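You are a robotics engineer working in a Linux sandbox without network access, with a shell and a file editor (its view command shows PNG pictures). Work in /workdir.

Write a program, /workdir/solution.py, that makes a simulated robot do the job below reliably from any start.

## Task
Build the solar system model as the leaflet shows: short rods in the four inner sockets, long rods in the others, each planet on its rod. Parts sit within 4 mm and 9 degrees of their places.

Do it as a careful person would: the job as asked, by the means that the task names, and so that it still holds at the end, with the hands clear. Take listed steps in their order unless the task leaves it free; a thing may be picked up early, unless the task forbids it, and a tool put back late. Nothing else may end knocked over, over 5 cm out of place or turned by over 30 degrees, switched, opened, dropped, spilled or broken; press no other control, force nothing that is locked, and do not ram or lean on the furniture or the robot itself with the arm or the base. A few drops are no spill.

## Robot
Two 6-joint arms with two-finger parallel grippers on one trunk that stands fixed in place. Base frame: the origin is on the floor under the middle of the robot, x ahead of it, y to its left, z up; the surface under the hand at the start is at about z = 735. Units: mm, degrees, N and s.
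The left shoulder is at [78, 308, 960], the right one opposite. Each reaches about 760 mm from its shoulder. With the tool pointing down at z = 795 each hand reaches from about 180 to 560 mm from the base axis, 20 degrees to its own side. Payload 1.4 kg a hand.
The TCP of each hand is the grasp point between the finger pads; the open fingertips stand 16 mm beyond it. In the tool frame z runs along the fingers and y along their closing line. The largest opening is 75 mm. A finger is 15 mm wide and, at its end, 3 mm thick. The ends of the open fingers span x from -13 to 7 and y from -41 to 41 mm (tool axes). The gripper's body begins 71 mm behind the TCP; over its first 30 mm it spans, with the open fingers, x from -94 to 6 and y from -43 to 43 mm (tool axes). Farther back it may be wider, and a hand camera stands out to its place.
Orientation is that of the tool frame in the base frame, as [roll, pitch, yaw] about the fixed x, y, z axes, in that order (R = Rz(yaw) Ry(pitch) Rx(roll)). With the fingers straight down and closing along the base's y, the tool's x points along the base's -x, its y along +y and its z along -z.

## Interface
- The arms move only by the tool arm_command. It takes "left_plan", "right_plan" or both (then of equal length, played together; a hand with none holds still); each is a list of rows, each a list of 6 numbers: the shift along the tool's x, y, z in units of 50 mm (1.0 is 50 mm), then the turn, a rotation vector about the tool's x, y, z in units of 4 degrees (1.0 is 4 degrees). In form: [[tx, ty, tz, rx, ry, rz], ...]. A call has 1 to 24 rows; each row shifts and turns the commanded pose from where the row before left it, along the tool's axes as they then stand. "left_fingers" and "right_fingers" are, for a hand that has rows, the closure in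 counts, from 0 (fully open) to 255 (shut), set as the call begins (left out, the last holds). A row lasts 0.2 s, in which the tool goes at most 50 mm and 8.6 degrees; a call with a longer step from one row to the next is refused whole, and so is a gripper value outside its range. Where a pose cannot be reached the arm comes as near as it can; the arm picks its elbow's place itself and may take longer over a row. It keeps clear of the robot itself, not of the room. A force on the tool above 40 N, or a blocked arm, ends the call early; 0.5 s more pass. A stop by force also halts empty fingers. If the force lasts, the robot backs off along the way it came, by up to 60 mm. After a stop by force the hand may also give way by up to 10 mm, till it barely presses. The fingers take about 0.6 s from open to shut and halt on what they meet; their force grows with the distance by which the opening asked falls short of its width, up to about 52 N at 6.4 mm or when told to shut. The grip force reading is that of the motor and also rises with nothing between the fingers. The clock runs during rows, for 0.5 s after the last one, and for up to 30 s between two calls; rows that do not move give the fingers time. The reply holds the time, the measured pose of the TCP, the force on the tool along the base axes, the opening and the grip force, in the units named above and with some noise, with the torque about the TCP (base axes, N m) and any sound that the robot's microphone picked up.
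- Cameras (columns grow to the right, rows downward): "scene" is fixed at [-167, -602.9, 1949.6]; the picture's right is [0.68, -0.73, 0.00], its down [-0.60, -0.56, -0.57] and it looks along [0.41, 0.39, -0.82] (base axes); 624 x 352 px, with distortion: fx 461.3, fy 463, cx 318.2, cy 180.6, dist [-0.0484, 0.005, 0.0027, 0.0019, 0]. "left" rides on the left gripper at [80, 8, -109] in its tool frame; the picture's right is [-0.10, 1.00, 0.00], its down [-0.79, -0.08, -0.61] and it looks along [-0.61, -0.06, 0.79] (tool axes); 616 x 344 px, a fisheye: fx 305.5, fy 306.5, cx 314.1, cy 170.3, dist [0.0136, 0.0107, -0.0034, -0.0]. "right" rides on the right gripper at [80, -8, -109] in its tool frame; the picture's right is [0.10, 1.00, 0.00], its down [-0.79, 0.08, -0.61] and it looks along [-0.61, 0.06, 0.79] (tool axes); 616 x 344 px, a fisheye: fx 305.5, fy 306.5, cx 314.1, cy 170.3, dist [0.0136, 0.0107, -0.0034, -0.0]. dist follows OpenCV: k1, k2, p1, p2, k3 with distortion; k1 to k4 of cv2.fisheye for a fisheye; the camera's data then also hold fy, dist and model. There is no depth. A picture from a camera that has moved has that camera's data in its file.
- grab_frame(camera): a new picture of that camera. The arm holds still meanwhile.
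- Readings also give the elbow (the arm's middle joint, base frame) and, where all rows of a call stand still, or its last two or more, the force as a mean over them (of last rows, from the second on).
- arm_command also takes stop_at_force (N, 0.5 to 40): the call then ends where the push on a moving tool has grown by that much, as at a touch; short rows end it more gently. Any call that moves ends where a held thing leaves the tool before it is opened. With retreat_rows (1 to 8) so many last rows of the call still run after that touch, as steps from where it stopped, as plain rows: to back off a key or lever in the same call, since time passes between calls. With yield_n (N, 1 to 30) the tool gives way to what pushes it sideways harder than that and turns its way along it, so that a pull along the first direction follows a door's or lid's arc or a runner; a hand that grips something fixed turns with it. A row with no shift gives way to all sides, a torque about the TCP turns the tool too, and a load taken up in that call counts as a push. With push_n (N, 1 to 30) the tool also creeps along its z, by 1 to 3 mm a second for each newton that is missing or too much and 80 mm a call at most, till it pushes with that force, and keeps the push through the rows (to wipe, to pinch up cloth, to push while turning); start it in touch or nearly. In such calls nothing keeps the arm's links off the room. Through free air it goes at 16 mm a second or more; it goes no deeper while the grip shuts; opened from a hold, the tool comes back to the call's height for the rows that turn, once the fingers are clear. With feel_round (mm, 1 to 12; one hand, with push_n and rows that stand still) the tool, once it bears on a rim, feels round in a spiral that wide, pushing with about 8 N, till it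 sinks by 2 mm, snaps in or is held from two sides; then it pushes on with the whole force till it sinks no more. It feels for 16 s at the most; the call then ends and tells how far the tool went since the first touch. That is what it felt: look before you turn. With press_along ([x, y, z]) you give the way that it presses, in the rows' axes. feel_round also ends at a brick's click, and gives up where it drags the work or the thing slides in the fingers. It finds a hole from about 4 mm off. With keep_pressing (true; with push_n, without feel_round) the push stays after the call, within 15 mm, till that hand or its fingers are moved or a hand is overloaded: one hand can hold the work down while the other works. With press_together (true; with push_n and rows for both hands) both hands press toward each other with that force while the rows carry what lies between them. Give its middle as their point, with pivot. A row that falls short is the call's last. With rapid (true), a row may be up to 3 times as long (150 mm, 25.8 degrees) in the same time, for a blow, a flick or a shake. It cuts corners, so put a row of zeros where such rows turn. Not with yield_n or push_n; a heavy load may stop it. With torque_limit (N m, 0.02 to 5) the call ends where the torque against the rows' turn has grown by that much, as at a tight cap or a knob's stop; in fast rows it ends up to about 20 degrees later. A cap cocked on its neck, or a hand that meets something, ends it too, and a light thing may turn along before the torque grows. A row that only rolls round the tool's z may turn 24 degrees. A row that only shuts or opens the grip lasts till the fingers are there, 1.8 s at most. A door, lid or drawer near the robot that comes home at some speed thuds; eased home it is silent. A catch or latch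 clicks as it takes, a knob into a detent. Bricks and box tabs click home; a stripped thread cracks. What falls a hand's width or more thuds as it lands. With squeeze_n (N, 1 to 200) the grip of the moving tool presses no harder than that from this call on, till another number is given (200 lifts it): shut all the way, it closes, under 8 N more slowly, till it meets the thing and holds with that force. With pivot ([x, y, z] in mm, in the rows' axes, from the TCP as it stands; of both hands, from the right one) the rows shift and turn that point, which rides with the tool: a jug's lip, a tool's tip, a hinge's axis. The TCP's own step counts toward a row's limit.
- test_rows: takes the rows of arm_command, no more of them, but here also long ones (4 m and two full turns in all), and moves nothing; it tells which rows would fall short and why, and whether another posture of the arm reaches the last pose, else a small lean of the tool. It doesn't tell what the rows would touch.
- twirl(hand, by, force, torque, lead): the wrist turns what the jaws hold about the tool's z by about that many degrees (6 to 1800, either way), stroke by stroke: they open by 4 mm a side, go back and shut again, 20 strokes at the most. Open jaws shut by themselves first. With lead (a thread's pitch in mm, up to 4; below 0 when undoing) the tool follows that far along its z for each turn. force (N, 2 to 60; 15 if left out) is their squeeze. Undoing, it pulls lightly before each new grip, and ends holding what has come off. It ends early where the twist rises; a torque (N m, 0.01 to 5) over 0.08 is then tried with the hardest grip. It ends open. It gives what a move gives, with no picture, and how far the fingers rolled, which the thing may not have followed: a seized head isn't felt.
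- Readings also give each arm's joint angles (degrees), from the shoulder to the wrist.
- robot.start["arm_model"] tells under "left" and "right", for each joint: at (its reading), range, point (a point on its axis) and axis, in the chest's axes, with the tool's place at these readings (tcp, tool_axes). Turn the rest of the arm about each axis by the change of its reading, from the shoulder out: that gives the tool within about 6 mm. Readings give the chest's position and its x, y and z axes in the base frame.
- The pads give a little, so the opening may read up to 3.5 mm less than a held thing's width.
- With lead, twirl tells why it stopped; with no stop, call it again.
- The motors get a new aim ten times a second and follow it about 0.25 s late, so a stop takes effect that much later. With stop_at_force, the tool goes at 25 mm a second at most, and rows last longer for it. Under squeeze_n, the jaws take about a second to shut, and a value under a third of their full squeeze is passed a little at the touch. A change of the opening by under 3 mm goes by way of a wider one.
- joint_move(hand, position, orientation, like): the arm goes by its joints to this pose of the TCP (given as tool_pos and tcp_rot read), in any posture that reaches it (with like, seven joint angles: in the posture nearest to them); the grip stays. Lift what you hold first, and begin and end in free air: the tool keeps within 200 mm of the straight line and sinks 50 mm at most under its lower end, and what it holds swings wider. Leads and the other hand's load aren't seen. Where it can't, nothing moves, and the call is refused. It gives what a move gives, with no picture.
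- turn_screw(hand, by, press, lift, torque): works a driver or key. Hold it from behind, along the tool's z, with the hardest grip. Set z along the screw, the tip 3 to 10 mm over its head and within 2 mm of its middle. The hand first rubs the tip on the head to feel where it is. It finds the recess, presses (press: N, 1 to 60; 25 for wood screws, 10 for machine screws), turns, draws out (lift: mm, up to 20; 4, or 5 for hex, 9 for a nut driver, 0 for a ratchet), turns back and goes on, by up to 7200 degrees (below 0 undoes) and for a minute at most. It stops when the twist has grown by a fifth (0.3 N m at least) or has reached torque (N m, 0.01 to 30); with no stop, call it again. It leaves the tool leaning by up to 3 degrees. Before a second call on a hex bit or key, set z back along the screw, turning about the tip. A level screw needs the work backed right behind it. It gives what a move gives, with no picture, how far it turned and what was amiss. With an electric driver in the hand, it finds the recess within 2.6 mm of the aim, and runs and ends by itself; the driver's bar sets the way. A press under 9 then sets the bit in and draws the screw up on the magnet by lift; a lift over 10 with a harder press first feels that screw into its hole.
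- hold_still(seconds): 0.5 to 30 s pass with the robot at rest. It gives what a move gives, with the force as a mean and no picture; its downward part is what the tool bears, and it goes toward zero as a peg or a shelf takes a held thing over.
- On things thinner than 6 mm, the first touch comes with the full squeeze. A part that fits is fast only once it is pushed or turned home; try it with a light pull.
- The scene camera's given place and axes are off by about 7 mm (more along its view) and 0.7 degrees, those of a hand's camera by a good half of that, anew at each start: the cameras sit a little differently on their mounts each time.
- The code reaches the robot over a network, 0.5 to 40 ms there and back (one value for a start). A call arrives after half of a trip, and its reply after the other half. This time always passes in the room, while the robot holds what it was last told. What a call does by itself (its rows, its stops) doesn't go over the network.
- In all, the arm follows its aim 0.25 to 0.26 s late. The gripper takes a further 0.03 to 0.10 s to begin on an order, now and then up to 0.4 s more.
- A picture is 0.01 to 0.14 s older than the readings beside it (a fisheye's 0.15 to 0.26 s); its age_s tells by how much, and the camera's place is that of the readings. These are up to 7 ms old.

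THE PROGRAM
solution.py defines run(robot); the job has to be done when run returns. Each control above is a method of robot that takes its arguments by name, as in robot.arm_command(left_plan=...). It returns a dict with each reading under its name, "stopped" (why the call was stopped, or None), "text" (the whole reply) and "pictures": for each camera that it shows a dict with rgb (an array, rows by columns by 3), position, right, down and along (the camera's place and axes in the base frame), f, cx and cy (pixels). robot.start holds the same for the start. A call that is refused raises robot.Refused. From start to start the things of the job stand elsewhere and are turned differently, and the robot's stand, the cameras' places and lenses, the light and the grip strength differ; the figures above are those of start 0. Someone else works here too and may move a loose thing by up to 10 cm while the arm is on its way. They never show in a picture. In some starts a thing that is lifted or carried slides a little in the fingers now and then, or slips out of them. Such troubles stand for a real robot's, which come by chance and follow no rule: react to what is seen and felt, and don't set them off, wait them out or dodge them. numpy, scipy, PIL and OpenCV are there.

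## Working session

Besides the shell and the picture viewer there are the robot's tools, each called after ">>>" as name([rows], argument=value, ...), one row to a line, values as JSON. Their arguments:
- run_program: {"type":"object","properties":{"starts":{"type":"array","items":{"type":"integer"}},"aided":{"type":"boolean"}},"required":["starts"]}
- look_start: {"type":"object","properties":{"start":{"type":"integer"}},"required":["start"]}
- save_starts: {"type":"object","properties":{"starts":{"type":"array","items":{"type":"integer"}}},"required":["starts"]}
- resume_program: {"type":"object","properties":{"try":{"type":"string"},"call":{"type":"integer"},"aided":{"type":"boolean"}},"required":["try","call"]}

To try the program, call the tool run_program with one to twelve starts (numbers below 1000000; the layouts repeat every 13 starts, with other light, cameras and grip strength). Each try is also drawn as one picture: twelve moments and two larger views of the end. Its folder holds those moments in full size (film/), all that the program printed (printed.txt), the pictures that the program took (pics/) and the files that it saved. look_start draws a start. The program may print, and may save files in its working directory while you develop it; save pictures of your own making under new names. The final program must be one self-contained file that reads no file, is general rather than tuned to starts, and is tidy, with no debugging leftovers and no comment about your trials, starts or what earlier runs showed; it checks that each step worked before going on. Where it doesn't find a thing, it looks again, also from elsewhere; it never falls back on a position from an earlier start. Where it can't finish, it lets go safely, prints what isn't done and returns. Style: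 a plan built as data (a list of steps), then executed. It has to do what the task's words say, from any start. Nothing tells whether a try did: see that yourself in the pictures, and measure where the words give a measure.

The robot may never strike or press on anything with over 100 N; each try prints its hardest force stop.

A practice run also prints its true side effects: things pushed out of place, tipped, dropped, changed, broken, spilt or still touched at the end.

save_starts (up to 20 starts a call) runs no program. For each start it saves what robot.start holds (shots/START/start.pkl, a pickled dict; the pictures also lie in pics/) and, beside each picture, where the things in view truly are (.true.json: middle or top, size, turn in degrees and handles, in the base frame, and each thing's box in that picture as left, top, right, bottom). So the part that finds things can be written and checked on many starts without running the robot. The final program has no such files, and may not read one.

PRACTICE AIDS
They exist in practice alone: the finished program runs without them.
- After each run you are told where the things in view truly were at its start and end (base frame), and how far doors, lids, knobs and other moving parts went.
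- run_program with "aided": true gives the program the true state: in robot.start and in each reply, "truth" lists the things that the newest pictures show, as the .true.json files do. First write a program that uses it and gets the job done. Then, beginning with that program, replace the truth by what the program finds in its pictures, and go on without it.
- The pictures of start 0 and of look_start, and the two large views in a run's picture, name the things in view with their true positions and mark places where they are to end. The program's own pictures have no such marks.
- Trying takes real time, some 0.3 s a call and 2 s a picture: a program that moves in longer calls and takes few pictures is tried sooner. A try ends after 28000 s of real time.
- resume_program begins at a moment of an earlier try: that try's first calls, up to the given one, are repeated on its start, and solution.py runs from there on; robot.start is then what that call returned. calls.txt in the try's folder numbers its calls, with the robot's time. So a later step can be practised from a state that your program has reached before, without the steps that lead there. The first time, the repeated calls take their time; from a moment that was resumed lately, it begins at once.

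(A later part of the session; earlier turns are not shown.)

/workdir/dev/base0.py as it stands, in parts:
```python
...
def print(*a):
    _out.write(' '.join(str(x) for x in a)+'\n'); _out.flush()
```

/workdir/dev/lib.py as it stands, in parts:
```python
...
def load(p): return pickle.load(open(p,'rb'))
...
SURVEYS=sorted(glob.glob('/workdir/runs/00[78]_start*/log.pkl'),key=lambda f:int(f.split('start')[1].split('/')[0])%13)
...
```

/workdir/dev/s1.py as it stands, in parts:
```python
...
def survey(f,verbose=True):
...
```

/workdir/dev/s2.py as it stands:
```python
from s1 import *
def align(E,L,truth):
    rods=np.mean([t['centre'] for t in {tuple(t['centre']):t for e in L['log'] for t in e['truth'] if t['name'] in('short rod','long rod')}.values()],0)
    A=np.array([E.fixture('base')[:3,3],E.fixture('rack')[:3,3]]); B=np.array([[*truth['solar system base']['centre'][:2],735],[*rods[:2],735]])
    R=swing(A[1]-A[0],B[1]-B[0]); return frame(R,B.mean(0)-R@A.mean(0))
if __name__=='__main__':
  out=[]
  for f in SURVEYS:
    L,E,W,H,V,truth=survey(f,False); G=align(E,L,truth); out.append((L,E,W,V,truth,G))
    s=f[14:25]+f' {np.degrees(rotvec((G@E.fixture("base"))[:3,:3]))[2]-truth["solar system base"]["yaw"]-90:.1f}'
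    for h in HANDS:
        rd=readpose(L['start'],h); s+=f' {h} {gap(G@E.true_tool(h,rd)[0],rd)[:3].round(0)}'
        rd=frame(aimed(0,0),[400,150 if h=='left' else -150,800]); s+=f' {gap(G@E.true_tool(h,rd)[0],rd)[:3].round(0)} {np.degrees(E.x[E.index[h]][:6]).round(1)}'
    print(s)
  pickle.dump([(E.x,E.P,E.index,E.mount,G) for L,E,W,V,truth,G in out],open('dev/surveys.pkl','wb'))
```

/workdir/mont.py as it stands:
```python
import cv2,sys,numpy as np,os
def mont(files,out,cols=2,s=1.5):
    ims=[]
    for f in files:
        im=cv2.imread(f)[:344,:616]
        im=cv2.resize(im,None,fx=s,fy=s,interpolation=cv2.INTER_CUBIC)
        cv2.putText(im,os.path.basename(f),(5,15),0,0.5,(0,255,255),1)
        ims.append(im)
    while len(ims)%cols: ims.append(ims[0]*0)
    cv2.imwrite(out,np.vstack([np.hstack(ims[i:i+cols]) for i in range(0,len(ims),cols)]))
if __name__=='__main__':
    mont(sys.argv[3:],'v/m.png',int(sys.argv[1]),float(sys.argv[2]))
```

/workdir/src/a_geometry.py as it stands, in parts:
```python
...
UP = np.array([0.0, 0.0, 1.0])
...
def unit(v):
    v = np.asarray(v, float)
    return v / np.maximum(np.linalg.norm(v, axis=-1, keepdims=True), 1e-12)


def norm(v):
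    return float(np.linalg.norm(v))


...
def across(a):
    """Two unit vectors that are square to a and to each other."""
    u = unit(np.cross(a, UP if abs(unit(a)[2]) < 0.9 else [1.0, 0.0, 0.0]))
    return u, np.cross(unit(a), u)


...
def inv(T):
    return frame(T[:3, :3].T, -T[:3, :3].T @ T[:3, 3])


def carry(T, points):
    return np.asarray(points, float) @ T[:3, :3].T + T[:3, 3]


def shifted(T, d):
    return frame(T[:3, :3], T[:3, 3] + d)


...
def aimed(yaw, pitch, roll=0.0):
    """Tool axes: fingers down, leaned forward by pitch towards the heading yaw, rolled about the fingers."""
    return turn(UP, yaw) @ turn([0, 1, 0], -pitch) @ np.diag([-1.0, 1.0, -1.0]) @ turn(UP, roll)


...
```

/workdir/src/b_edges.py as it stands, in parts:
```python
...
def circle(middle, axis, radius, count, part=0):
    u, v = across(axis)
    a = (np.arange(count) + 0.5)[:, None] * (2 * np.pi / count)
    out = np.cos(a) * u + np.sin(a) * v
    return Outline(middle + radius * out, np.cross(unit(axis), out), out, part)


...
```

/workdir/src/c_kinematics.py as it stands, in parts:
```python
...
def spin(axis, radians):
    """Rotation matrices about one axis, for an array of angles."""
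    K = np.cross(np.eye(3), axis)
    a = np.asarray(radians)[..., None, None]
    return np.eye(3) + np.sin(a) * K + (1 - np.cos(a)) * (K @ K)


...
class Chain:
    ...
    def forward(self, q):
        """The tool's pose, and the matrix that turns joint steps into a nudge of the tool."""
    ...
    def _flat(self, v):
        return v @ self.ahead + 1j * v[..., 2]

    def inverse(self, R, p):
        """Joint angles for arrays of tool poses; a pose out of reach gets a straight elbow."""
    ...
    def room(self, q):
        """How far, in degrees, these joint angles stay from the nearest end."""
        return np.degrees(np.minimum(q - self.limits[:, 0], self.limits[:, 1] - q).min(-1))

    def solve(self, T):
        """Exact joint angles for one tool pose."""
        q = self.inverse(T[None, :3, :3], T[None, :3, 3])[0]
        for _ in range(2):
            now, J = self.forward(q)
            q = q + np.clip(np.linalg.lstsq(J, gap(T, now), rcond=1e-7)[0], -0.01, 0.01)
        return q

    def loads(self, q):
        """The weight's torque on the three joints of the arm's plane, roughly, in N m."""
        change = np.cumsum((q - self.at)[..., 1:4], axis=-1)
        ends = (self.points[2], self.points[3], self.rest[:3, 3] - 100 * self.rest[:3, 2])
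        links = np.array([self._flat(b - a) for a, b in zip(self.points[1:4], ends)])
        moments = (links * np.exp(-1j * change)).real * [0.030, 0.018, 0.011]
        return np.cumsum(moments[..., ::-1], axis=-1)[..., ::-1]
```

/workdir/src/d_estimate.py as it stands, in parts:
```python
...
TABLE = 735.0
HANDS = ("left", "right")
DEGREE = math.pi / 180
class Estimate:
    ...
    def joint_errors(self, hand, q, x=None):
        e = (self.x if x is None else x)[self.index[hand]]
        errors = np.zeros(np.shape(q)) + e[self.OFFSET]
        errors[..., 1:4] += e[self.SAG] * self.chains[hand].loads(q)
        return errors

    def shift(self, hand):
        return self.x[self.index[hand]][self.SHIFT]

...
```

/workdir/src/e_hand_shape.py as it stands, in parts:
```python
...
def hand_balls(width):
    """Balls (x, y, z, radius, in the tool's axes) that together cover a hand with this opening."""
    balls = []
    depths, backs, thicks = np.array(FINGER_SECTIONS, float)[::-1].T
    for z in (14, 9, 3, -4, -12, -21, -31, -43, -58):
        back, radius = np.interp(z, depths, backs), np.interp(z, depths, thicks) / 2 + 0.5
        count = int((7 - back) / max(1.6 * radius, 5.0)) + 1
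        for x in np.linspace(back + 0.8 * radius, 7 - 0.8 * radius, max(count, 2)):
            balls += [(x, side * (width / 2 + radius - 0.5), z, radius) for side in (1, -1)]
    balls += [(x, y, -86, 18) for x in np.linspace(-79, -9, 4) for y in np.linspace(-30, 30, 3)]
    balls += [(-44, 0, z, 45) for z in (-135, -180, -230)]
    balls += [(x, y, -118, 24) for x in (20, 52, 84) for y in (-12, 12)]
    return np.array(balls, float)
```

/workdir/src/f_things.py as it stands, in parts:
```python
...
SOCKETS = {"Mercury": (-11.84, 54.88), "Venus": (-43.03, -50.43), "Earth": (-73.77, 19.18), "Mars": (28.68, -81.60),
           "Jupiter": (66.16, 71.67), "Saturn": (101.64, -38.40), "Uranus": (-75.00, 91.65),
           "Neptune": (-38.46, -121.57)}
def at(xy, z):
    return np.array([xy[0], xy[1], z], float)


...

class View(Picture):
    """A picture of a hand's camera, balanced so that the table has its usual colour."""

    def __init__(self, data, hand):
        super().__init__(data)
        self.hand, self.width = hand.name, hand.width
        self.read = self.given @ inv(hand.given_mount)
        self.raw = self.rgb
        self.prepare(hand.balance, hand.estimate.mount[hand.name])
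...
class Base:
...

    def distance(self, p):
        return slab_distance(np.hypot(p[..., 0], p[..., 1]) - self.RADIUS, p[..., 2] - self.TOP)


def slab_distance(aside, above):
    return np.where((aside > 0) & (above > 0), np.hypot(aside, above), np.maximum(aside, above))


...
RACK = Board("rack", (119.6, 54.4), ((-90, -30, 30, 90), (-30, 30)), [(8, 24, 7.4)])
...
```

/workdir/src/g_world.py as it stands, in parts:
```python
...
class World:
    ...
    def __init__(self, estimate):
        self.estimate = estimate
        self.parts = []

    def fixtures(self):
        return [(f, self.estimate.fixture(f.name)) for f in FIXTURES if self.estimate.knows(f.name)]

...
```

View /workdir/v/m.png

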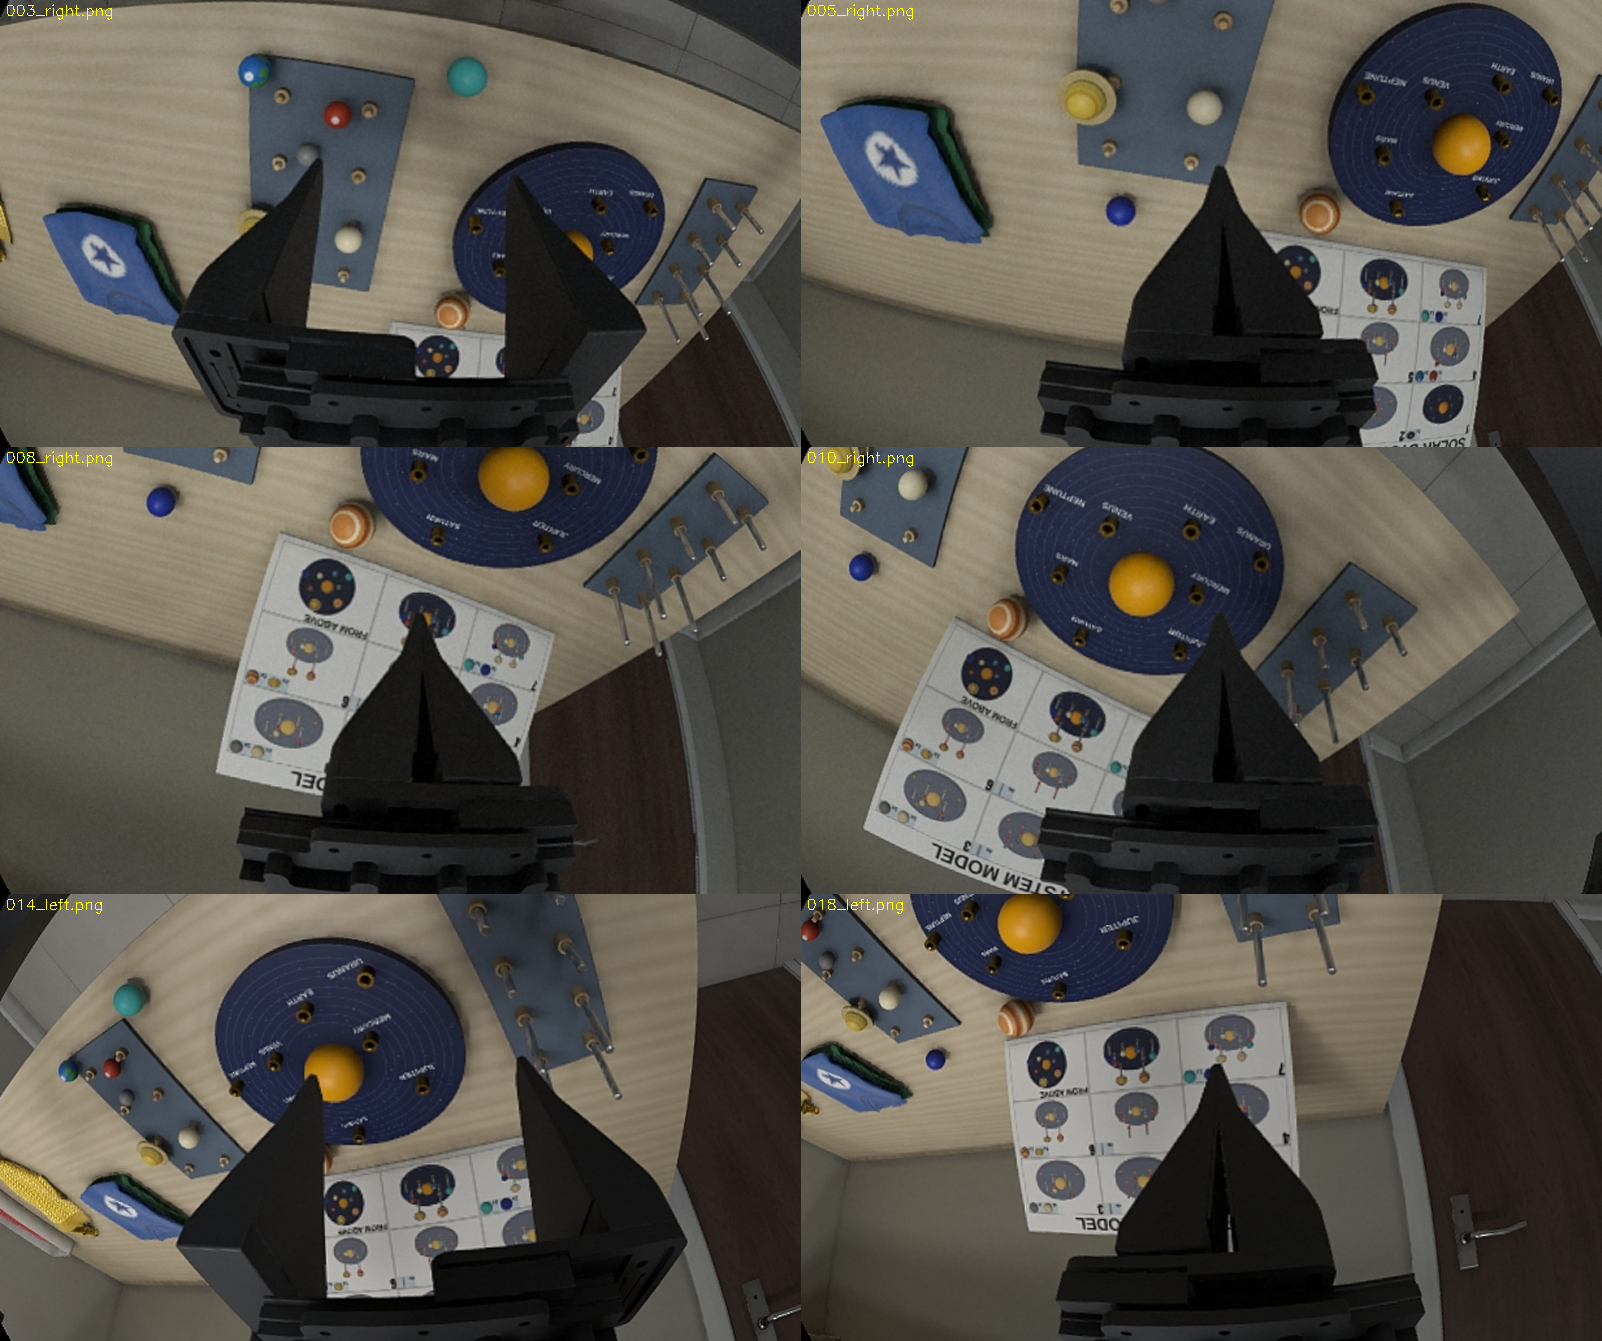

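```bash
cd /workdir; python3 - <<'E'
import re
s=open('src/e_hand_shape.py').read()
old=s[s.index('    balls += [(x, y, -86, 18)'):]
new='''    balls += [(x, side * (width / 2 + 12), -58, 13) for x in (-68, -83) for side in (1, -1)]
    balls += [(x, y, -86, 18) for x in np.linspace(-79, -9, 4) for y in np.linspace(-30, 30, 3)]
    balls += [(-44, 0, z, 40) for z in (-130, -170, -210, -250)] + [(-95, 0, -200, 42)]
    balls += [(x, 0, -120, 14) for x in (5, 25, 45, 65)] + [(88, y, -119, 18) for y in (-8, 8)]
    return np.array(balls, float)
'''
open('src/e_hand_shape.py','w').write(s.replace(old,new))
E
cat > src/fa_parts.py <<'E'
E
rm src/fa_parts.py
git init -q . 2>/dev/null; printf 'runs\nshots\nv\npics\n*.pkl\nstart0\n' > .gitignore; git add -A >/dev/null; git -c user.name=a -c user.email=a@b commit -qm base; 
python3 - <<'E'
import sys; sys.path.insert(0,'/workdir/dev')
from lib import *
L=load(SURVEYS[0]); m=L['start']['arm_model']['right']; print(m); print(L['start']['text'][:1500] if 'text' in L['start'] else L['start'].keys())
print(L['log'][0]['truth'][:3])
E
```

```text
{'at': [10.85, 5.87, 0.0, 95.94, 78.01, 89.71, 10.72], 'range': [[-148.0, 173.0], [-88.0, 118.0], [0.0, 0.0], [2.0, 175.0], [-88.0, 88.0], [2.0, 178.0], [-118.0, 118.0]], 'point': [[60.0, -300.0, -40.9], [79.6, -296.2, 0.0], [79.6, -296.2, 0.0], [106.1, -291.1, 262.6], [353.7, -243.7, 271.2], [392.8, -236.2, 197.3], [354.0, -243.5, 161.9]], 'axis': [[0.0, 0.0, 1.0], [-0.1882, 0.9821, 0.0], [0.0, 0.0, 0.0], [-0.1882, 0.9821, 0.0], [-0.1882, 0.9821, 0.0], [-0.9821, -0.1882, -0.0032], [0.0022, 0.0056, -1.0]], 'slides': [False, False, False, False, False, False, False], 'tcp': [310.3, -242.8, 30.8], 'tool_axes': [[-1.0, -0.0021, -0.0022], [-0.0021, 1.0, 0.0056], [0.0022, 0.0056, -1.0]]}
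time: 0.0
left_tool_pos: [288.2, 422.9, 997.0]
left_tcp_rot: [179.2, -0.2, -179.6]
left_force: [0.4, 0.3, 0.1]
left_torque: [-0.02, 0.02, 0.02]
left_gripper_width: 74.9
left_finger_force: 0.1
left_joint angles: [-23.9, 5.8, 0.0, 94.7, 79.4, 90.8, -23.5]
left_elbow: [103.1, 319.2, 1223.0]
right_tool_pos: [310.2, -242.8, 990.8]
right_tcp_rot: [179.7, 0.1, -179.9]
right_force: [-1.0, -0.2, 0.3]
right_torque: [-0.01, 0.0, 0.01]
right_gripper_width: 74.9
right_finger_force: 0.1
right_joint angles: [10.8, 5.9, 0.0, 95.9, 78.0, 89.7, 10.7]
right_elbow: [106.0, -290.9, 1223.0]
chest position: [0.0, 0.1, 960.0]
chest axes: [[1.0, 0.0, 0.0], [0.0, 1.0, 0.0], [0.0, 0.0, 1.0]]
[{'name': 'solar system base', 'centre': [468.0, -73.0, 766.0], 'size': [280.0, 280.0, 62.0], 'yaw': -87.0, 'tilt': 0, 'foot_top_z': [735.0, 797.0]}, {'name': 'short rod', 'centre': [363.0, 181.0, 773.0], 'size': [8.0, 8.0, 60.0], 'yaw': -86.0, 'tilt': 0, 'foot_top_z': [743.0, 803.0]}, {'name': 'small grey planet', 'centre': [384.0, -384.0, 754.0], 'size': [24.0, 24.0, 22.0], 'yaw': -58.0, 'tilt': 0, 'foot_top_z': [743.0, 765.0]}]bash: git: command not found
bash: git: command not found
```

```bash
cd /workdir; cat > src/i_parts.py <<'E'


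# ---------------------------------------------------------------- the loose parts

class Part:
    """A rod or a planet. Its middle and its upward axis are kept in the axes of what bears it."""

    def __init__(self, name):
        self.name, self.bearer = name, None

    def put(self, world, bearer, middle, axis):
        T = inv(world.axes(bearer))
        self.bearer, self.middle, self.axis = bearer, carry(T, middle), T[:3, :3] @ unit(axis)

    def where(self, world):
        T = world.axes(self.bearer)
        return carry(T, self.middle), T[:3, :3] @ self.axis

    def solids(self, world):
        return self.capsules(*self.where(world)) if self.bearer else []

    def balls(self):
        """Balls that cover the part, in the axes of what bears it."""
        return np.array([[*point, radius] for a, b, radius in self.capsules(self.middle, self.axis)
                         for point in np.linspace(a, b, int(norm(b - a) / 10) + 1)])


class Rod(Part):
    radius, width, level_grip = 4.0, 8.0, True
    CONTACT, GRIP = np.array([-1.0, 0.0, 6.0]), 18.0

    def __init__(self, name, length):
        super().__init__(name)
        self.length, self.drop = length, length / 2

    def capsules(self, middle, axis):
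        return [(middle - axis * (self.drop - 2), middle + axis * (self.drop - 2), self.radius)]

    def held_middle(self, axis):
        """Where its middle lies in the tool's axes when it is held with this axis."""
        return self.CONTACT - axis * (self.drop - self.GRIP)


class Planet(Part):
    """A ball with a flat, in which the hole for the rod is; drop is the flat's distance from the middle."""

    def __init__(self, name, radius, drop, colour, ring=0.0):
        super().__init__(name)
        self.radius, self.drop, self.colour, self.ring = radius, drop, np.array(colour), ring
        self.width, self.level_grip = 2 * max(radius, ring), ring > 0

    def capsules(self, middle, axis):
        rim = circle(middle, axis, self.ring - 2, 12).points if self.ring else np.zeros((0, 3))
        return [(middle, middle, self.radius)] + [(a, b, 2.5) for a, b in zip(rim, np.roll(rim, 1, 0))]

    def held_middle(self, axis):
        depth = max(19.5 - self.drop, 2.0)
        return np.array([0.4 * depth - 2.5, 0.0, depth])


def kit():
    rods = [Rod("short rod", 60.0) for _ in range(4)] + [Rod("long rod", 95.0) for _ in range(4)]
    planets = [Planet("Mercury", 12.0, 10.0, (0.15, 0.01, -0.40)), Planet("Venus", 15.5, 13.5, (0.32, 0.07, 0.09)),
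               Planet("Earth", 16.0, 14.0, (-0.73, 0.15, -0.60)), Planet("Mars", 13.5, 11.5, (1.27, -0.28, -0.68)),
               Planet("Jupiter", 25.0, 24.0, (0.88, 0.06, -0.20)),
               Planet("Saturn", 20.0, 19.0, (0.93, 0.30, -0.13), ring=29.0),
               Planet("Uranus", 18.5, 17.5, (-0.62, 0.39, -0.28)), Planet("Neptune", 17.5, 16.5, (-1.30, -0.30, -0.90))]
    return rods, {planet.name: planet for planet in planets}
E
cat > src/j_planning.py <<'E'


# ---------------------------------------------------------------- planning grasps and routes

class Trouble(Exception):
    """A step did not go as planned."""


def basis(axis):
    return np.column_stack([*across(axis), unit(axis)])


def turns_about(held_axis, axis, count=36):
    """All the tool's orientations in which an axis of the tool lies along an axis of the room."""
    return spin(axis, np.arange(count) * (2 * np.pi / count)) @ basis(axis) @ basis(held_axis).T


def way_out(R):
    """The direction nearest to upward in which open fingers slide off a thing."""
    closing = R[..., :, 1]
    return unit(UP - closing * closing[..., 2:])


def shortfall(value, enough):
    return np.maximum(1 - value / enough, 0) ** 2


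class Room:
    """The obstacles as they stand now."""

    FAR, LEVEL_CREDIT = 40.0, 3.0
    SHELF_FRONT, SHELF_LOW, SHELF_TOP = 163.0, 785.0, 864.0

    def __init__(self, world, without=()):
        self.fixtures = [(fixture, inv(T)) for fixture, T in world.fixtures()]
        self.solids = world.solids(list(without) + [part for part in world.parts if part.bearer in HANDS])
        self.solids += [(np.array([60.0, y, 860]), np.array([60.0, y, 990]), 70.0) for y in (300, -300)]

    def distance(self, points, radii):
        """How far balls stay from everything, up to FAR."""
        d = points[..., 2] - TABLE
        for fixture, to_own in self.fixtures:
            d = np.minimum(d, fixture.distance(carry(to_own, points)))
        off_shelf = np.maximum(points[..., 2] - self.SHELF_TOP, self.SHELF_LOW - points[..., 2])
        d = np.minimum(d + self.LEVEL_CREDIT, slab_distance(points[..., 0] - self.SHELF_FRONT, off_shelf)) - radii
        d, radii = np.minimum(d, self.FAR).ravel(), np.broadcast_to(radii, d.shape).ravel()
        x, y, z = points.reshape(-1, 3).T.copy()
        for a, b, radius in self.solids:
            low, high = np.minimum(a, b) - radius - self.FAR, np.maximum(a, b) + radius + self.FAR
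            near = np.flatnonzero((z - radii < high[2]) & (x + radii > low[0]) & (x - radii < high[0])
                                  & (y + radii > low[1]) & (y - radii < high[1]))
            v, e = np.stack([x[near], y[near], z[near]], 1) - a, b - a
            v -= np.clip(v @ e / max(e @ e, 1e-9), 0, 1)[:, None] * e
            d[near] = np.minimum(d[near], np.sqrt(np.einsum("ni,ni->n", v, v)) - radius - radii[near])
        return d.reshape(points.shape[:-1])

    def clearance(self, R, p, balls):
        """How far a set of balls in the tool's axes stays from everything, for arrays of tool poses."""
        return self.distance(p[:, None] + balls[:, :3] @ R.transpose(0, 2, 1), balls[:, 3]).min(1)

    def arm_clearance(self, hand, q):
        return self.distance(hand.chain.forearm(q) + hand.estimate.shift(hand.name), 38.0).min(1)


def awkwardness(hand, room, R, p, width, rise=45.0):
    """What it costs to bring a hand with this opening to each of these poses; infinite where it can't be done."""
    spare = np.inf
    for height in (rise, 0.0):
        q = hand.chain.inverse(R, p + UP * height - hand.estimate.shift(hand.name))
        spare = np.minimum(spare, np.minimum(hand.chain.room(q) + 2,
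                                             hand.chain.room(q - hand.estimate.joint_errors(hand.name, q))))
    cost, clear = np.full(len(R), np.inf), np.full(len(R), -1.0)
    good = spare > 3
    clear[good] = room.arm_clearance(hand, q[good])
    out, balls = way_out(R), hand_balls(width)
    for offset in (0 * out, 20 * out, rise * out, 0 * out + UP * 0.8 * rise):
        good &= clear > 2
        clear[good] = np.minimum(clear[good], room.clearance(R[good], (p + offset)[good], balls))
    good &= clear > 2
    twist = (q[:, 4] / DEGREE - 90) ** 2 / 90 ** 2 + (q[:, 5] / DEGREE) ** 2 / 150 ** 2
    cost[good] = (12 * shortfall(clear, 9) + 2 * shortfall(clear, 22) + 4 * shortfall(spare, 18) + twist)[good]
    return cost


def hold_axes(part):
    """The ways in which a part's axis may lie in the tool's axes, and what each costs."""
    leans = np.radians(np.arange(-60, 76, 7.5))
    sides = np.radians([0] if part.level_grip else [0, 15, -15, 30, -30, 45, -45, 60, -60])
    lean, side = (a.ravel() for a in np.meshgrid(leans, sides))
    axes = np.stack([-np.sin(lean) * np.cos(side), np.sin(side), -np.cos(lean) * np.cos(side)], 1)
    return axes, (lean / DEGREE - 10) ** 2 / 50 ** 2 + 4 * np.abs(side)


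def poses_for(hand, room, held_axes, held_middles, middle, axis, width):
    """For each hold, the tool's poses that bring the part to this place, and what they cost."""
    R = np.array([turns_about(held, axis) for held in held_axes])
    p = middle - np.einsum("nkij,nj->nki", R, held_middles)
    return R, p, awkwardness(hand, room, R.reshape(-1, 3, 3), p.reshape(-1, 3), width).reshape(R.shape[:2])


def plan_route(hand, room, goal, balls):
    """The corners of a low way through free air to these joint angles."""
    chain, limits = hand.chain, hand.chain.limits + np.radians([2, -2])

    def clearance(qs):
        qs = qs + hand.estimate.joint_errors(hand.name, qs)
        poses = np.array([shifted(chain.forward(q)[0], hand.estimate.shift(hand.name)) for q in qs])
        return np.minimum(room.clearance(poses[:, :3, :3], poses[:, :3, 3], balls), room.arm_clearance(hand, qs))

    def raised(q, z):
        T = chain.forward(q)[0]
        return np.clip(chain.solve(shifted(T, UP * (z - T[2, 3]))), *limits.T) if z > T[2, 3] else q

    ends = clearance(np.array([hand.q, goal]))
    best = (-np.inf, None)
    for z, tuck in sorted(itertools.product(TABLE + np.arange(0, 301, 25.0), (0, 0.4, 0.8)),
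                          key=lambda option: option[0] + 200 * option[1]):
        first, last = raised(hand.q, z), raised(goal, z)
        between = (first + last) / 2
        between[1:5] += tuck * (np.radians([15, 90, 70, 90]) - between[1:5])
        corners = np.array([hand.q, first, between, last, goal])
        way = np.vstack([np.linspace(a, b, int(np.abs(b - a).max() / DEGREE / 2) + 2)
                         for a, b in zip(corners, corners[1:])])
        from_ends = np.abs(way[:, None] - corners[[0, -1]]).max(2) / DEGREE
        wanted = np.minimum(22, (ends - 1 + 1.2 * from_ends).min(1))
        margin = (clearance(way) - wanted).min()
        if margin > best[0]:
            best = (margin, corners[1:])
        if margin >= 0:
            break
    if best[0] < -12:
        raise Trouble("there is no free way")
    return best[1]
E
python3 - <<'E'
s=open('/workdir/src/c_kinematics.py').read()
s=s.replace('''    def loads(self, q):''','''    def forearm(self, q):
        """Points along the forearm, for an array of joint angles."""
        change = q - self.at
        shoulder, elbow, knuckle = (self._flat(point - self.foot) for point in self.points[1:4])
        upper = shoulder + (elbow - shoulder) * np.exp(-1j * change[:, 1:2])
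        flat = upper + (knuckle - elbow) * np.exp(-1j * (change[:, 1:2] + change[:, 2:3])) * np.linspace(0.3, 1, 5)
        ahead = spin(self.axes[0], change[:, 0]) @ self.ahead
        return self.foot + flat.real[..., None] * ahead[:, None] + flat.imag[..., None] * UP

    def loads(self, q):''')
open('/workdir/src/c_kinematics.py','w').write(s)
s=open('/workdir/src/g_world.py').read()
s=s.replace('''        self.parts = []

''','''        self.parts, self.hands = [], {}

    def axes(self, name):
        """The pose of something that can bear a part: a hand, a fixture or the table."""
        if name in self.hands:
            return self.hands[name].pose
        return np.eye(4) if name == "table" else self.estimate.fixture(name)

''')
open('/workdir/src/g_world.py','w').write(s)
E
cat > dev/g1.py <<'E'
from s2 import *
import time
SOCK_Z=17.3
for f in SURVEYS:
    L,E,W,H,V,truth=survey(f,False); G=align(E,L,truth); W.hands=H
    rods,planets=kit(); W.parts=rods+list(planets.values())
    for rod,xy in zip(rods,RACK.places): rod.bearer='rack'; rod.middle=at(xy,8+rod.drop); rod.axis=UP
    for n,p in planets.items():
        if n in truth: p.put(W,'table',carry(inv(G),truth[n]['centre'])+UP*(p.drop-p.radius)/2,UP); p.middle[2]=truth[n]['centre'][2]+(p.drop-p.radius)/2
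    B=E.fixture('base'); out=[]; t0=time.time()
    def plan(part,goal):
        axes,c0=hold_axes(part); mids=np.array([part.held_middle(a) for a in axes]); room=Room(W,[part]); best=(np.inf,'-',0,0,0)
        for h in HANDS:
            R1,p1,c1=poses_for(H[h],room,axes,mids,*part.where(W),min(75,part.width+16))
            if not np.isfinite(c1).any(): continue
            R2,p2,c2=poses_for(H[h],room,axes,mids,goal,UP,part.width+10)
            c=c0+c1.min(1)+c2.min(1); i=np.argmin(c)
            if c[i]<best[0]: best=(c[i],h[0],np.degrees(np.arctan2(-axes[i,0],-axes[i,2])),np.degrees(np.arcsin(axes[i,1])),c1[i].min())
        return best
    names=list(SOCKETS)
    for grp in (0,4):
        for k in range(grp,grp+4):
            rod=rods[k]; goal=carry(B,at(SOCKETS[names[k]],SOCK_Z+rod.drop)); b=plan(rod,goal); rod.put(W,'base',goal,UP); out.append('r%.1f%s%.0f'%b[:3])
        for k in range(grp,grp+4):
            p=planets[names[k]]; goal=carry(B,at(SOCKETS[names[k]],SOCK_Z+rods[k].length-8+p.drop))
            if p.bearer: b=plan(p,goal); out.append(names[k][:2]+'%.1f%s%.0f/%.0f(%.1f)'%b)
            p.put(W,'base',goal,UP)
    print(f[22:25],*out,round(time.time()-t0))
E
cd dev; python3 g1.py
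```

```text
t13 r0.3l15 r0.4r23 r0.4l15 r0.7r38 Me2.9r0/0(2.0) Ve0.4r0/0(0.2) Ea1.2r0/0(1.0) Ma2.3r0/0(1.6) r0.2l30 r0.5r45 r0.1l23 r0.5l45 Ju0.8r30/0(0.6) Sa2.7r-38/0(1.1) Ur2.4r-30/0(1.3) 10
t1/ r0.3l7 r0.3l7 r0.3l15 r0.4l23 Me3.3r38/15(1.4) Ve3.7r45/0(3.1) Ea2.9r0/-15(1.2) Ma4.5l23/0(4.2) r0.1l23 r0.3l38 r0.1l23 r0.1l23 Ju1.2l53/0(0.4) Sa3.7r53/0(3.0) Ur3.7r53/0(2.9) 9
t15 r0.3l7 r0.3l7 r0.3l15 r0.3l15 Me2.8r22/15(1.1) Ve3.6r30/0(3.2) Ea3.1r-7/0(2.3) Ma2.8l15/0(2.5) r0.0l15 r0.2l30 r0.0l7 r0.0l15 Ju1.0l45/0(0.5) Sa3.2r45/0(2.7) Ur3.1r-7/-15(1.3) 12
t16 r0.3l7 r0.3l7 r0.3l15 r0.3l15 Me2.5l0/0(2.0) Ve2.8r15/0(2.7) Ea2.6l0/0(2.5) Ma3.2l23/0(2.9) r0.0l15 r0.2l30 r0.0l15 r0.0l15 Ju1.3r53/0(0.4) Sa2.0l53/0(1.3) Ur4.2r45/0(3.6) 9
t4/ r0.3l7 r0.3l15 r0.3l15 r0.6l30 Me3.8r23/0(3.3) Ve3.7r45/0(3.1) Ea2.5r0/-15(1.1) Ma2.5r7/-15(1.0) r0.2l30 r0.6l45 r0.1l23 r0.2l30 Ju1.1r45/0(0.6) Sa3.0r53/0(2.2) Ur2.7r-30/0(1.4) 10
t18 r0.3l7 r0.3l7 r0.3l15 r0.4l23 Me2.5r0/0(2.0) Ve1.8r0/0(1.6) Ea2.2r0/0(2.1) Ma2.9r-15/0(2.3) r0.0l15 r0.2l30 r0.0l7 r0.1l23 Ju0.0r15/0(0.0) Sa1.9r-7/0(1.3) Ur2.3r0/0(2.0) 13
t19 r0.3l0 r0.3l0 r0.4l7 r0.4l7 Me2.9r0/0(2.1) Ve1.8r0/0(1.6) Ea2.7r-7/0(2.3) Mainf-0/0(0.0) r0.0l7 r0.0l15 r0.0l7 r0.0l15 Ju0.5r23/0(0.4) Sa2.1r-30/0(1.0) Ur2.5r-30/0(1.3) 9
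t20 r0.3l7 r0.3l7 r0.3l15 r0.3l15 Me3.9r23/0(3.5) Ve2.8r15/0(2.7) Ea3.2r-15/0(2.4) Ma2.5r0/0(1.8) r0.0l7 r0.1l23 r0.0l7 r0.0l15 Ju0.8r38/0(0.5) Sa0.5r30/0(0.3) Ur2.6l0/-15(1.3) 13
t21 r0.3l7 r0.3l7 r0.3l15 r0.3l15 Me3.8r23/0(3.3) Ve2.3r7/0(2.2) Ea2.5r0/0(2.1) Ma2.3r0/0(1.7) r0.0l7 r0.0l15 r0.0l7 r0.0l7 Ju0.3r38/0(0.0) Sa3.0r45/0(2.5) Ur2.1l0/0(2.0) 12
t22 r0.3l7 r0.3l7 r0.3l15 r0.3l15 Me8.4r-23/0(7.1) Ve2.0r0/0(1.7) Ea2.6r0/0(2.2) Ma2.3r0/0(1.6) r0.0l7 r0.1l23 r0.0l7 r0.0l15 Ju0.3r38/0(0.0) Sa3.0r45/0(2.5) Ur2.7l0/15(1.4) 13
t23 r0.3l7 r0.3l7 r0.3l15 r0.4l23 Me2.8r0/0(2.0) Ve1.9r0/0(1.7) Ea2.3r0/0(2.1) Ma3.0r-15/0(2.3) r0.0l7 r0.2l30 r0.0l7 r0.1l23 Ju0.6r30/0(0.5) Sa2.3r-30/0(1.1) Ur2.5r-30/0(1.4) 12
t24 r0.3l7 r0.3l7 r0.3l15 r0.4l23 Me3.8r23/0(3.3) Ve2.3r7/0(2.2) Ea2.7r0/0(2.1) Ma2.8r15/0(2.5) r0.0l15 r0.2l30 r0.0l15 r0.1l23 Ju0.5r45/0(0.0) Sa3.0r53/0(2.2) Ur2.7r-30/0(1.4) 12
t25 r0.3l7 r0.3l7 r0.3l15 r0.3l15 Me2.4l0/0(2.0) Ve2.0r0/0(1.6) Ea2.8r0/0(2.1) Ma2.8r0/0(1.6) r0.0l7 r0.1l23 r0.0l7 r0.0l15 Ju1.0r38/0(0.5) Sa0.6r30/0(0.4) Ur2.7r-30/0(1.3) 14
```

```bash
cd /workdir; python3 - <<'E'
s=open('src/f_things.py').read()
s=s.replace('''    def distance(self, p):
        return slab_distance(np.hypot(p[..., 0], p[..., 1]) - self.RADIUS, p[..., 2] - self.TOP)


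def slab_distance(aside, above):
    return np.where((aside > 0) & (above > 0), np.hypot(aside, above), np.maximum(aside, above))
''','''    def gaps(self, p):
        """How far points lie beside it and above it."""
        return np.hypot(p[..., 0], p[..., 1]) - self.RADIUS, p[..., 2] - self.TOP
''')
s=s.replace('''    def distance(self, p):
        return slab_distance((np.abs(p[..., :2]) - self.half).max(-1), p[..., 2] - self.TOP)''','''    def gaps(self, p):
        return (np.abs(p[..., :2]) - self.half).max(-1), p[..., 2] - self.TOP''')
s=s.replace('''    def distance(self, p):
        face = unit(np.cross(self.RISE, [0, 1, 0]))
        before = np.maximum((p - self.FOOT) @ face, p[..., 2] - self.FOOT[2] - self.RISE[2])
        return slab_distance(np.abs(p[..., 1]) - self.HALF, before)''','''    def gaps(self, p):
        before = (p - self.FOOT) @ unit(np.cross(self.RISE, [0, 1, 0]))
        return corner_distance(np.abs(p[..., 1]) - self.HALF, before), p[..., 2] - self.FOOT[2] - self.RISE[2]''')
s=s.replace('''class View(Picture):''','''def corner_distance(a, b):
    """The distance from a corner's region, given the distances from its two sides."""
    return np.where((a > 0) & (b > 0), np.hypot(a, b), np.maximum(a, b))


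class View(Picture):''')
open('src/f_things.py','w').write(s)
s=open('src/j_planning.py').read()
a=s.index('        d = points[..., 2] - TABLE'); b=s.index('        d, radii = np.minimum(d, self.FAR)')
s=s[:a]+'''        credit = np.where(radii < 5, self.LEVEL_CREDIT, 1)
        d = (points[..., 2] - TABLE - radii) * credit
        for fixture, to_own in self.fixtures:
            aside, above = fixture.gaps(carry(to_own, points))
            d = np.minimum(d, np.maximum(corner_distance(aside, above) - radii, (above - radii) * credit))
        off_shelf = np.maximum(points[..., 2] - self.SHELF_TOP, self.SHELF_LOW - points[..., 2])
        d = np.minimum(d, corner_distance(points[..., 0] - self.SHELF_FRONT, off_shelf) - radii)
'''+s[b:]
s=s.replace("FAR, LEVEL_CREDIT = 40.0, 3.0","FAR, LEVEL_CREDIT = 30.0, 4.0").replace('"""How far balls stay from everything, up to FAR."""','"""How far balls stay from everything, up to FAR. Heights are well known, so a fingertip\'s counts more."""')
open('src/j_planning.py','w').write(s)
E
cat > dev/g2.py <<'E'
from s2 import *
f=SURVEYS[6]
L,E,W,H,V,truth=survey(f,False); G=align(E,L,truth); W.hands=H
rods,planets=kit(); W.parts=rods+list(planets.values())
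for n,p in planets.items():
    if n in truth: p.put(W,'table',carry(inv(G),truth[n]['centre']),UP); p.middle[2]=truth[n]['centre'][2]+(p.drop-p.radius)/2
p=planets['Mars']; print(p.middle,[ (f.name,T[:2,3]) for f,T in W.fixtures()]); room=Room(W,[p]); h=H['right']
for pitch in (-10,-20,-30,-40,-50):
  for yaw in (-30,0,30,60):
   for roll in (-90,-45,0,45,90):
    R=aimed(yaw,pitch,roll)[None]; pos=p.middle-R@p.held_middle(0); q=h.chain.inverse(R,pos); b=hand_balls(40)
    d=room.distance(pos[:,None]+b[:,:3]@R.transpose(0,2,1),b[:,3])[0]
    if d.min()>-3: print(pitch,yaw,roll,np.degrees(q[0]).round(0),h.chain.room(q),d.min().round(1),b[d.argmin()],room.arm_clearance(h,q))
E
cd dev; python3 g2.py; cd ..; python3 mont.py 2 1.2 runs/008_start19/pics/000_scene.png runs/008_start19/pics/003_right.png
```

```text
[ 169.54 -238.49  747.  ] [('base', array([356.94,  22.56])), ('rack', array([333.47, 257.15])), ('tray', array([ 339.29, -270.32])), ('leaflet', array([601.13,  13.21]))]
-10 30 45 [ 20.  16. 152.  22.  92.  35.] [23.02] -2.4 [  0.51 -27.61 -31.     8.11] [30.]
-20 0 0 [ 16.  27. 142.  30.  85.  15.] [32.7] -1.5 [-68.  32. -58.  13.] [30.]
```

View /workdir/v/m.png

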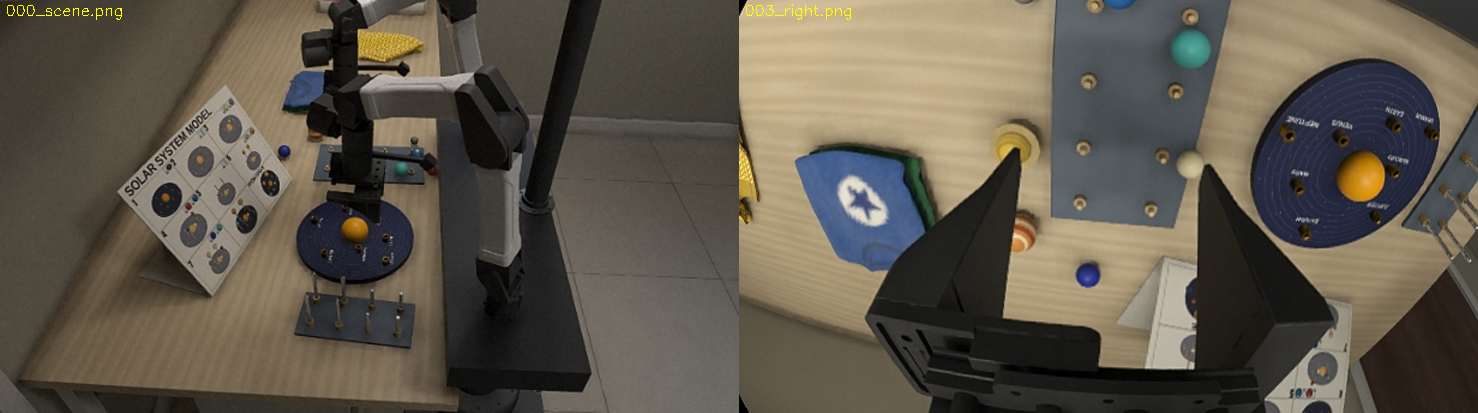

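```bash
cd /workdir; cat > dev/g2.py <<'E'
from s2 import *
f=SURVEYS[6]
L,E,W,H,V,truth=survey(f,False); G=align(E,L,truth); W.hands=H
rods,planets=kit(); W.parts=rods+list(planets.values())
for n,p in planets.items():
    if n in truth and n not in('Mercury','Venus','Earth'): p.put(W,'table',carry(inv(G),truth[n]['centre']),UP); p.middle[2]=truth[n]['centre'][2]+(p.drop-p.radius)/2
p=planets['Mars']; room=Room(W,[p]); h=H['right']; res=[]
for pitch in range(-50,1,5):
  for yaw in range(-60,61,10):
   for roll in range(-110,111,10):
    R=aimed(yaw,pitch,roll)[None]; pos=p.middle-R@p.held_middle(0); q=h.chain.inverse(R,pos); b=hand_balls(37)
    d=room.distance(pos[:,None]+b[:,:3]@R.transpose(0,2,1),b[:,3])[0]
    res.append((d.min().round(1),pitch,yaw,roll,h.chain.room(q).round(0),b[d.argmin()],awkwardness(h,room,R,pos,37),[room.clearance(R,pos+o,b).round(1) for o in(20*way_out(R),45*way_out(R),UP*36)]))
res.sort(key=lambda r:-r[0])
for r in res[:25]: print(*r)
E
cd dev; python3 g2.py
```

```text
2.8 -20 30 20 [34.] [-2.97 20.12 14.    2.12] [inf] [array([0.9]), array([-5.2]), array([-2.6])]
2.5 -25 20 10 [39.] [-68.  -30.5 -58.   13. ] [inf] [array([3.2]), array([-4.7]), array([-1.9])]
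2.2 -25 10 0 [38.] [-11.61 -20.84   3.     2.84] [inf] [array([3.8]), array([-5.6]), array([-1.4])]
1.7 -20 20 10 [34.] [  88.   -8. -119.   18.] [inf] [array([1.8]), array([-4.5]), array([-2.3])]
1.6 -25 0 -10 [38.] [-68.   30.5 -58.   13. ] [inf] [array([3.3]), array([-4.9]), array([-2.8])]
0.9 -15 30 30 [29.] [  88.   -8. -119.   18.] [inf] [array([2.9]), array([-1.3]), array([-0.1])]
0.5 -30 10 0 [43.] [-68.   30.5 -58.   13. ] [inf] [array([4.7]), array([-6.]), array([-1.7])]
0.4 -20 -30 -10 [27.] [-46.69  28.57 -43.    10.57] [inf] [array([-2.5]), array([-8.2]), array([-5.7])]
0.4 -15 20 30 [28.] [-68.   30.5 -58.   13. ] [inf] [array([0.9]), array([-3.7]), array([-3.1])]
0.3 -25 -30 0 [31.] [  0.51 -26.11 -31.     8.11] [inf] [array([-3.7]), array([-9.9]), array([-7.1])]
0.3 -25 -10 -20 [36.] [ -2.97 -20.12  14.     2.12] [inf] [array([1.1]), array([-4.1]), array([-3.1])]
0.3 -25 30 20 [39.] [-2.97 20.12 14.    2.12] [inf] [array([2.3]), array([-5.7]), array([-2.3])]
0.1 -15 0 10 [28.] [-68.   30.5 -58.   13. ] [inf] [array([1.2]), array([-4.5]), array([-2.3])]
0.1 -15 0 20 [27.] [  0.51 -26.11 -31.     8.11] [inf] [array([-1.9]), array([-6.1]), array([-5.5])]
0.0 -15 10 30 [27.] [-46.69  28.57 -43.    10.57] [inf] [array([-1.6]), array([-5.9]), array([-5.5])]
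0.0 -15 30 40 [28.] [-2.97 20.12 14.    2.12] [inf] [array([0.4]), array([-3.3]), array([-3.5])]
0.0 -15 40 40 [29.] [-2.97 20.12 14.    2.12] [inf] [array([2.8]), array([-1.1]), array([-0.])]
-0.1 -15 10 20 [28.] [-68.   30.5 -58.   13. ] [inf] [array([1.3]), array([-4.1]), array([-2.3])]
-0.2 -15 -10 10 [26.] [  0.51 -26.11 -31.     8.11] [inf] [array([-2.4]), array([-6.3]), array([-5.7])]
-0.3 -20 20 20 [34.] [-68.   30.5 -58.   13. ] [inf] [array([4.6]), array([-2.3]), array([0.1])]
-0.3 -15 20 40 [27.] [  0.51 -26.11 -31.     8.11] [inf] [array([-1.5]), array([-5.3]), array([-5.5])]
-0.6 -25 -40 -10 [28.] [  0.51 -26.11 -31.     8.11] [inf] [array([-4.3]), array([-10.3]), array([-6.8])]
-0.7 -10 20 30 [24.] [  25.    0. -120.   14.] [inf] [array([-0.6]), array([-3.7]), array([-2.9])]
-0.8 -20 40 20 [34.] [  88.   -8. -119.   18.] [inf] [array([-3.1]), array([-8.]), array([-4.6])]
-0.8 -15 -20 0 [25.] [  0.51 -26.11 -31.     8.11] [inf] [array([-3.]), array([-7.1]), array([-5.9])]
```

```bash
cd /workdir; python3 - <<'E'
s=open('src/j_planning.py').read()
a=s.index('def way_out(R)'); b=s.index('def shortfall')
s=s[:a]+s[b:]
a=s.index('def awkwardness'); b=s.index('def hold_axes')
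s=s[:a]+'''def awkwardness(hand, room, R, p, width, lift):
    """What it costs to work at each of these poses; infinite where it can't be done.

    The open hand comes and goes along its fingers, and what it holds is lifted or lowered by lift.
    """
    offsets = [-STANDOFF * R[:, :, 2], -0.4 * STANDOFF * R[:, :, 2], np.zeros_like(p) + UP * lift, np.zeros_like(p)]
    spare = np.inf
    for offset in offsets[::2] + offsets[-1:]:
        q = hand.chain.inverse(R, p + offset - hand.estimate.shift(hand.name))
        spare = np.minimum(spare, np.minimum(hand.chain.room(q) + 2,
                                             hand.chain.room(q - hand.estimate.joint_errors(hand.name, q))))
    cost, clear = np.full(len(R), np.inf), np.full(len(R), -1.0)
    good = spare > 3
    clear[good] = room.arm_clearance(hand, q[good])
    for offset in offsets[::-1]:
        good &= clear > 2
        clear[good] = np.minimum(clear[good], room.clearance(R[good], (p + offset)[good], hand_balls(width)))
    good &= clear > 2
    twist = (q[:, 4] / DEGREE - 90) ** 2 / 90 ** 2 + (q[:, 5] / DEGREE) ** 2 / 150 ** 2
    cost[good] = (12 * shortfall(clear, 9) + 2 * shortfall(clear, 22) + 4 * shortfall(spare, 18) + twist)[good]
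    return cost


'''+s[b:]
s=s.replace("middle, axis, width):","middle, axis, width, lift):").replace("""    return R, p, awkwardness(hand, room, R.reshape(-1, 3, 3), p.reshape(-1, 3), width).reshape(R.shape[:2])""","""    cost = awkwardness(hand, room, R.reshape(-1, 3, 3), p.reshape(-1, 3), width, lift)
    return R, p, cost.reshape(R.shape[:2])""")
s=s.replace('''class Trouble(Exception):''','''STANDOFF = 45.0


class Trouble(Exception):''')
open('src/j_planning.py','w').write(s)
s=open('dev/g1.py').read()
s=s.replace("part.width+16))","part.width+16),28 if part.width==8 else 12)").replace("part.width+10)","part.width+10,35)")
open('dev/g1.py','w').write(s)
E
cd dev; python3 g1.py
```

```text
t13 r0.3l15 r0.4r23 r0.4l15 r0.6r30 Me0.8r7/0(0.5) Ve0.2r7/0(0.1) Ea0.6r0/0(0.4) Ma0.6r7/0(0.4) r0.2l30 r0.5r45 r0.1l23 r0.5l45 Ju0.5r30/0(0.4) Sa0.7r23/0(0.6) Ur0.7r7/0(0.6) 10
t1/ r0.3l7 r0.3l7 r0.3l15 r0.4l23 Me1.9l38/0(1.2) Ve1.2r38/0(0.7) Ea1.5l53/0(0.7) Ma2.4l23/0(2.1) r0.1l23 r0.2l30 r0.1l23 r0.1l23 Ju0.8l45/0(0.3) Sa1.6r45/0(0.7) Ur1.4l53/0(0.6) 9
t15 r0.3l7 r0.3l7 r0.3l15 r0.3l15 Me1.6r30/0(1.1) Ve1.0r30/0(0.7) Ea0.9r15/0(0.7) Ma0.8l15/0(0.5) r0.0l15 r0.2l30 r0.0l7 r0.0l15 Ju0.9r45/0(0.4) Sa1.1r38/0(0.8) Ur1.4l53/0(0.6) 12
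t16 r0.3l7 r0.3l7 r0.3l15 r0.3l15 Me0.7l0/0(0.3) Ve0.7r15/0(0.5) Ea2.6r-15/0(1.2) Ma0.9l23/0(0.6) r0.0l15 r0.2l30 r0.0l7 r0.0l15 Ju1.5r53/0(0.7) Sa0.4l30/0(0.3) Ur1.7r45/0(1.2) 10
t4/ r0.3l7 r0.3l15 r0.3l15 r0.6l30 Me1.2r23/0(0.7) Ve2.2r45/0(1.5) Ea0.6r7/0(0.5) Ma0.8r15/0(0.6) r0.2l30 r0.6l45 r0.0l15 r0.2l30 Ju1.3r38/0(0.3) Sa0.9r30/0(0.7) Ur1.5r-30/0(0.3) 10
t18 r0.3l7 r0.3l7 r0.3l15 r0.4l23 Me0.7r0/0(0.3) Ve0.5r0/0(0.3) Ea0.6r-7/0(0.4) Ma3.3r-15/0(2.6) r0.0l7 r0.2l30 r0.0l7 r0.1l23 Ju0.0r15/0(0.0) Sa0.3r7/0(0.3) Ur0.6r0/0(0.3) 11
t19 r0.3l0 r0.3l0 r0.4l7 r0.4l7 Me1.3r7/0(1.0) Ve0.4r0/0(0.2) Ea1.0r-7/0(0.6) Ma5.6r-23/0(4.6) r0.0l7 r0.0l15 r0.0l7 r0.0l15 Ju0.1r23/0(0.0) Sa0.5r15/0(0.5) Ur1.0r-7/0(0.3) 9
t20 r0.3l7 r0.3l7 r0.3l15 r0.3l15 Me1.3r23/0(0.9) Ve0.6r7/0(0.5) Ea1.3r-15/0(0.6) Ma1.1r-7/0(0.3) r0.0l7 r0.0l15 r0.0l7 r0.0l7 Ju0.4r38/0(0.1) Sa0.2r30/0(0.0) Ur1.1l15/0(1.0) 9
t21 r0.3l7 r0.3l7 r0.3l15 r0.3l15 Me1.2l23/0(0.7) Ve0.5r7/0(0.3) Ea1.0r-7/0(0.4) Ma0.8r7/0(0.6) r0.0l7 r0.0l15 r0.0l7 r0.0l7 Ju0.3r38/0(0.0) Sa0.7r23/0(0.6) Ur0.4l0/0(0.3) 11
t22 r0.3l7 r0.3l7 r0.3l15 r0.3l15 Meinf-0/0(0.0) Ve0.5r7/0(0.4) Ea0.9r7/0(0.8) Ma0.6r7/0(0.4) r0.0l7 r0.1l23 r0.0l7 r0.0l15 Ju0.3r38/0(0.0) Sa0.8r30/0(0.6) Ur1.1l15/0(1.0) 11
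t23 r0.3l7 r0.3l7 r0.3l15 r0.4l23 Me0.8r7/0(0.5) Ve0.9r7/0(0.7) Ea0.6r0/0(0.4) Ma2.1r-15/0(1.4) r0.0l7 r0.2l30 r0.0l7 r0.1l23 Ju0.1r23/0(0.0) Sa0.6r23/0(0.6) Ur0.7r7/0(0.7) 10
t24 r0.3l7 r0.3l7 r0.3l15 r0.4l23 Me1.2r23/0(0.7) Ve0.5r7/0(0.3) Ea1.1r7/0(0.9) Ma0.7r15/0(0.5) r0.0l15 r0.2l30 r0.0l7 r0.1l23 Ju0.3r38/0(0.0) Sa1.0r38/0(0.7) Ur1.5r-23/0(0.3) 10
t25 r0.3l7 r0.3l7 r0.3l15 r0.3l15 Me0.7l0/0(0.3) Ve0.5r7/0(0.3) Ea0.8r7/0(0.7) Ma0.7r15/0(0.5) r0.0l7 r0.1l23 r0.0l7 r0.0l15 Ju0.7r38/0(0.4) Sa0.4r30/0(0.3) Ur1.8r-23/0(0.3) 12
```

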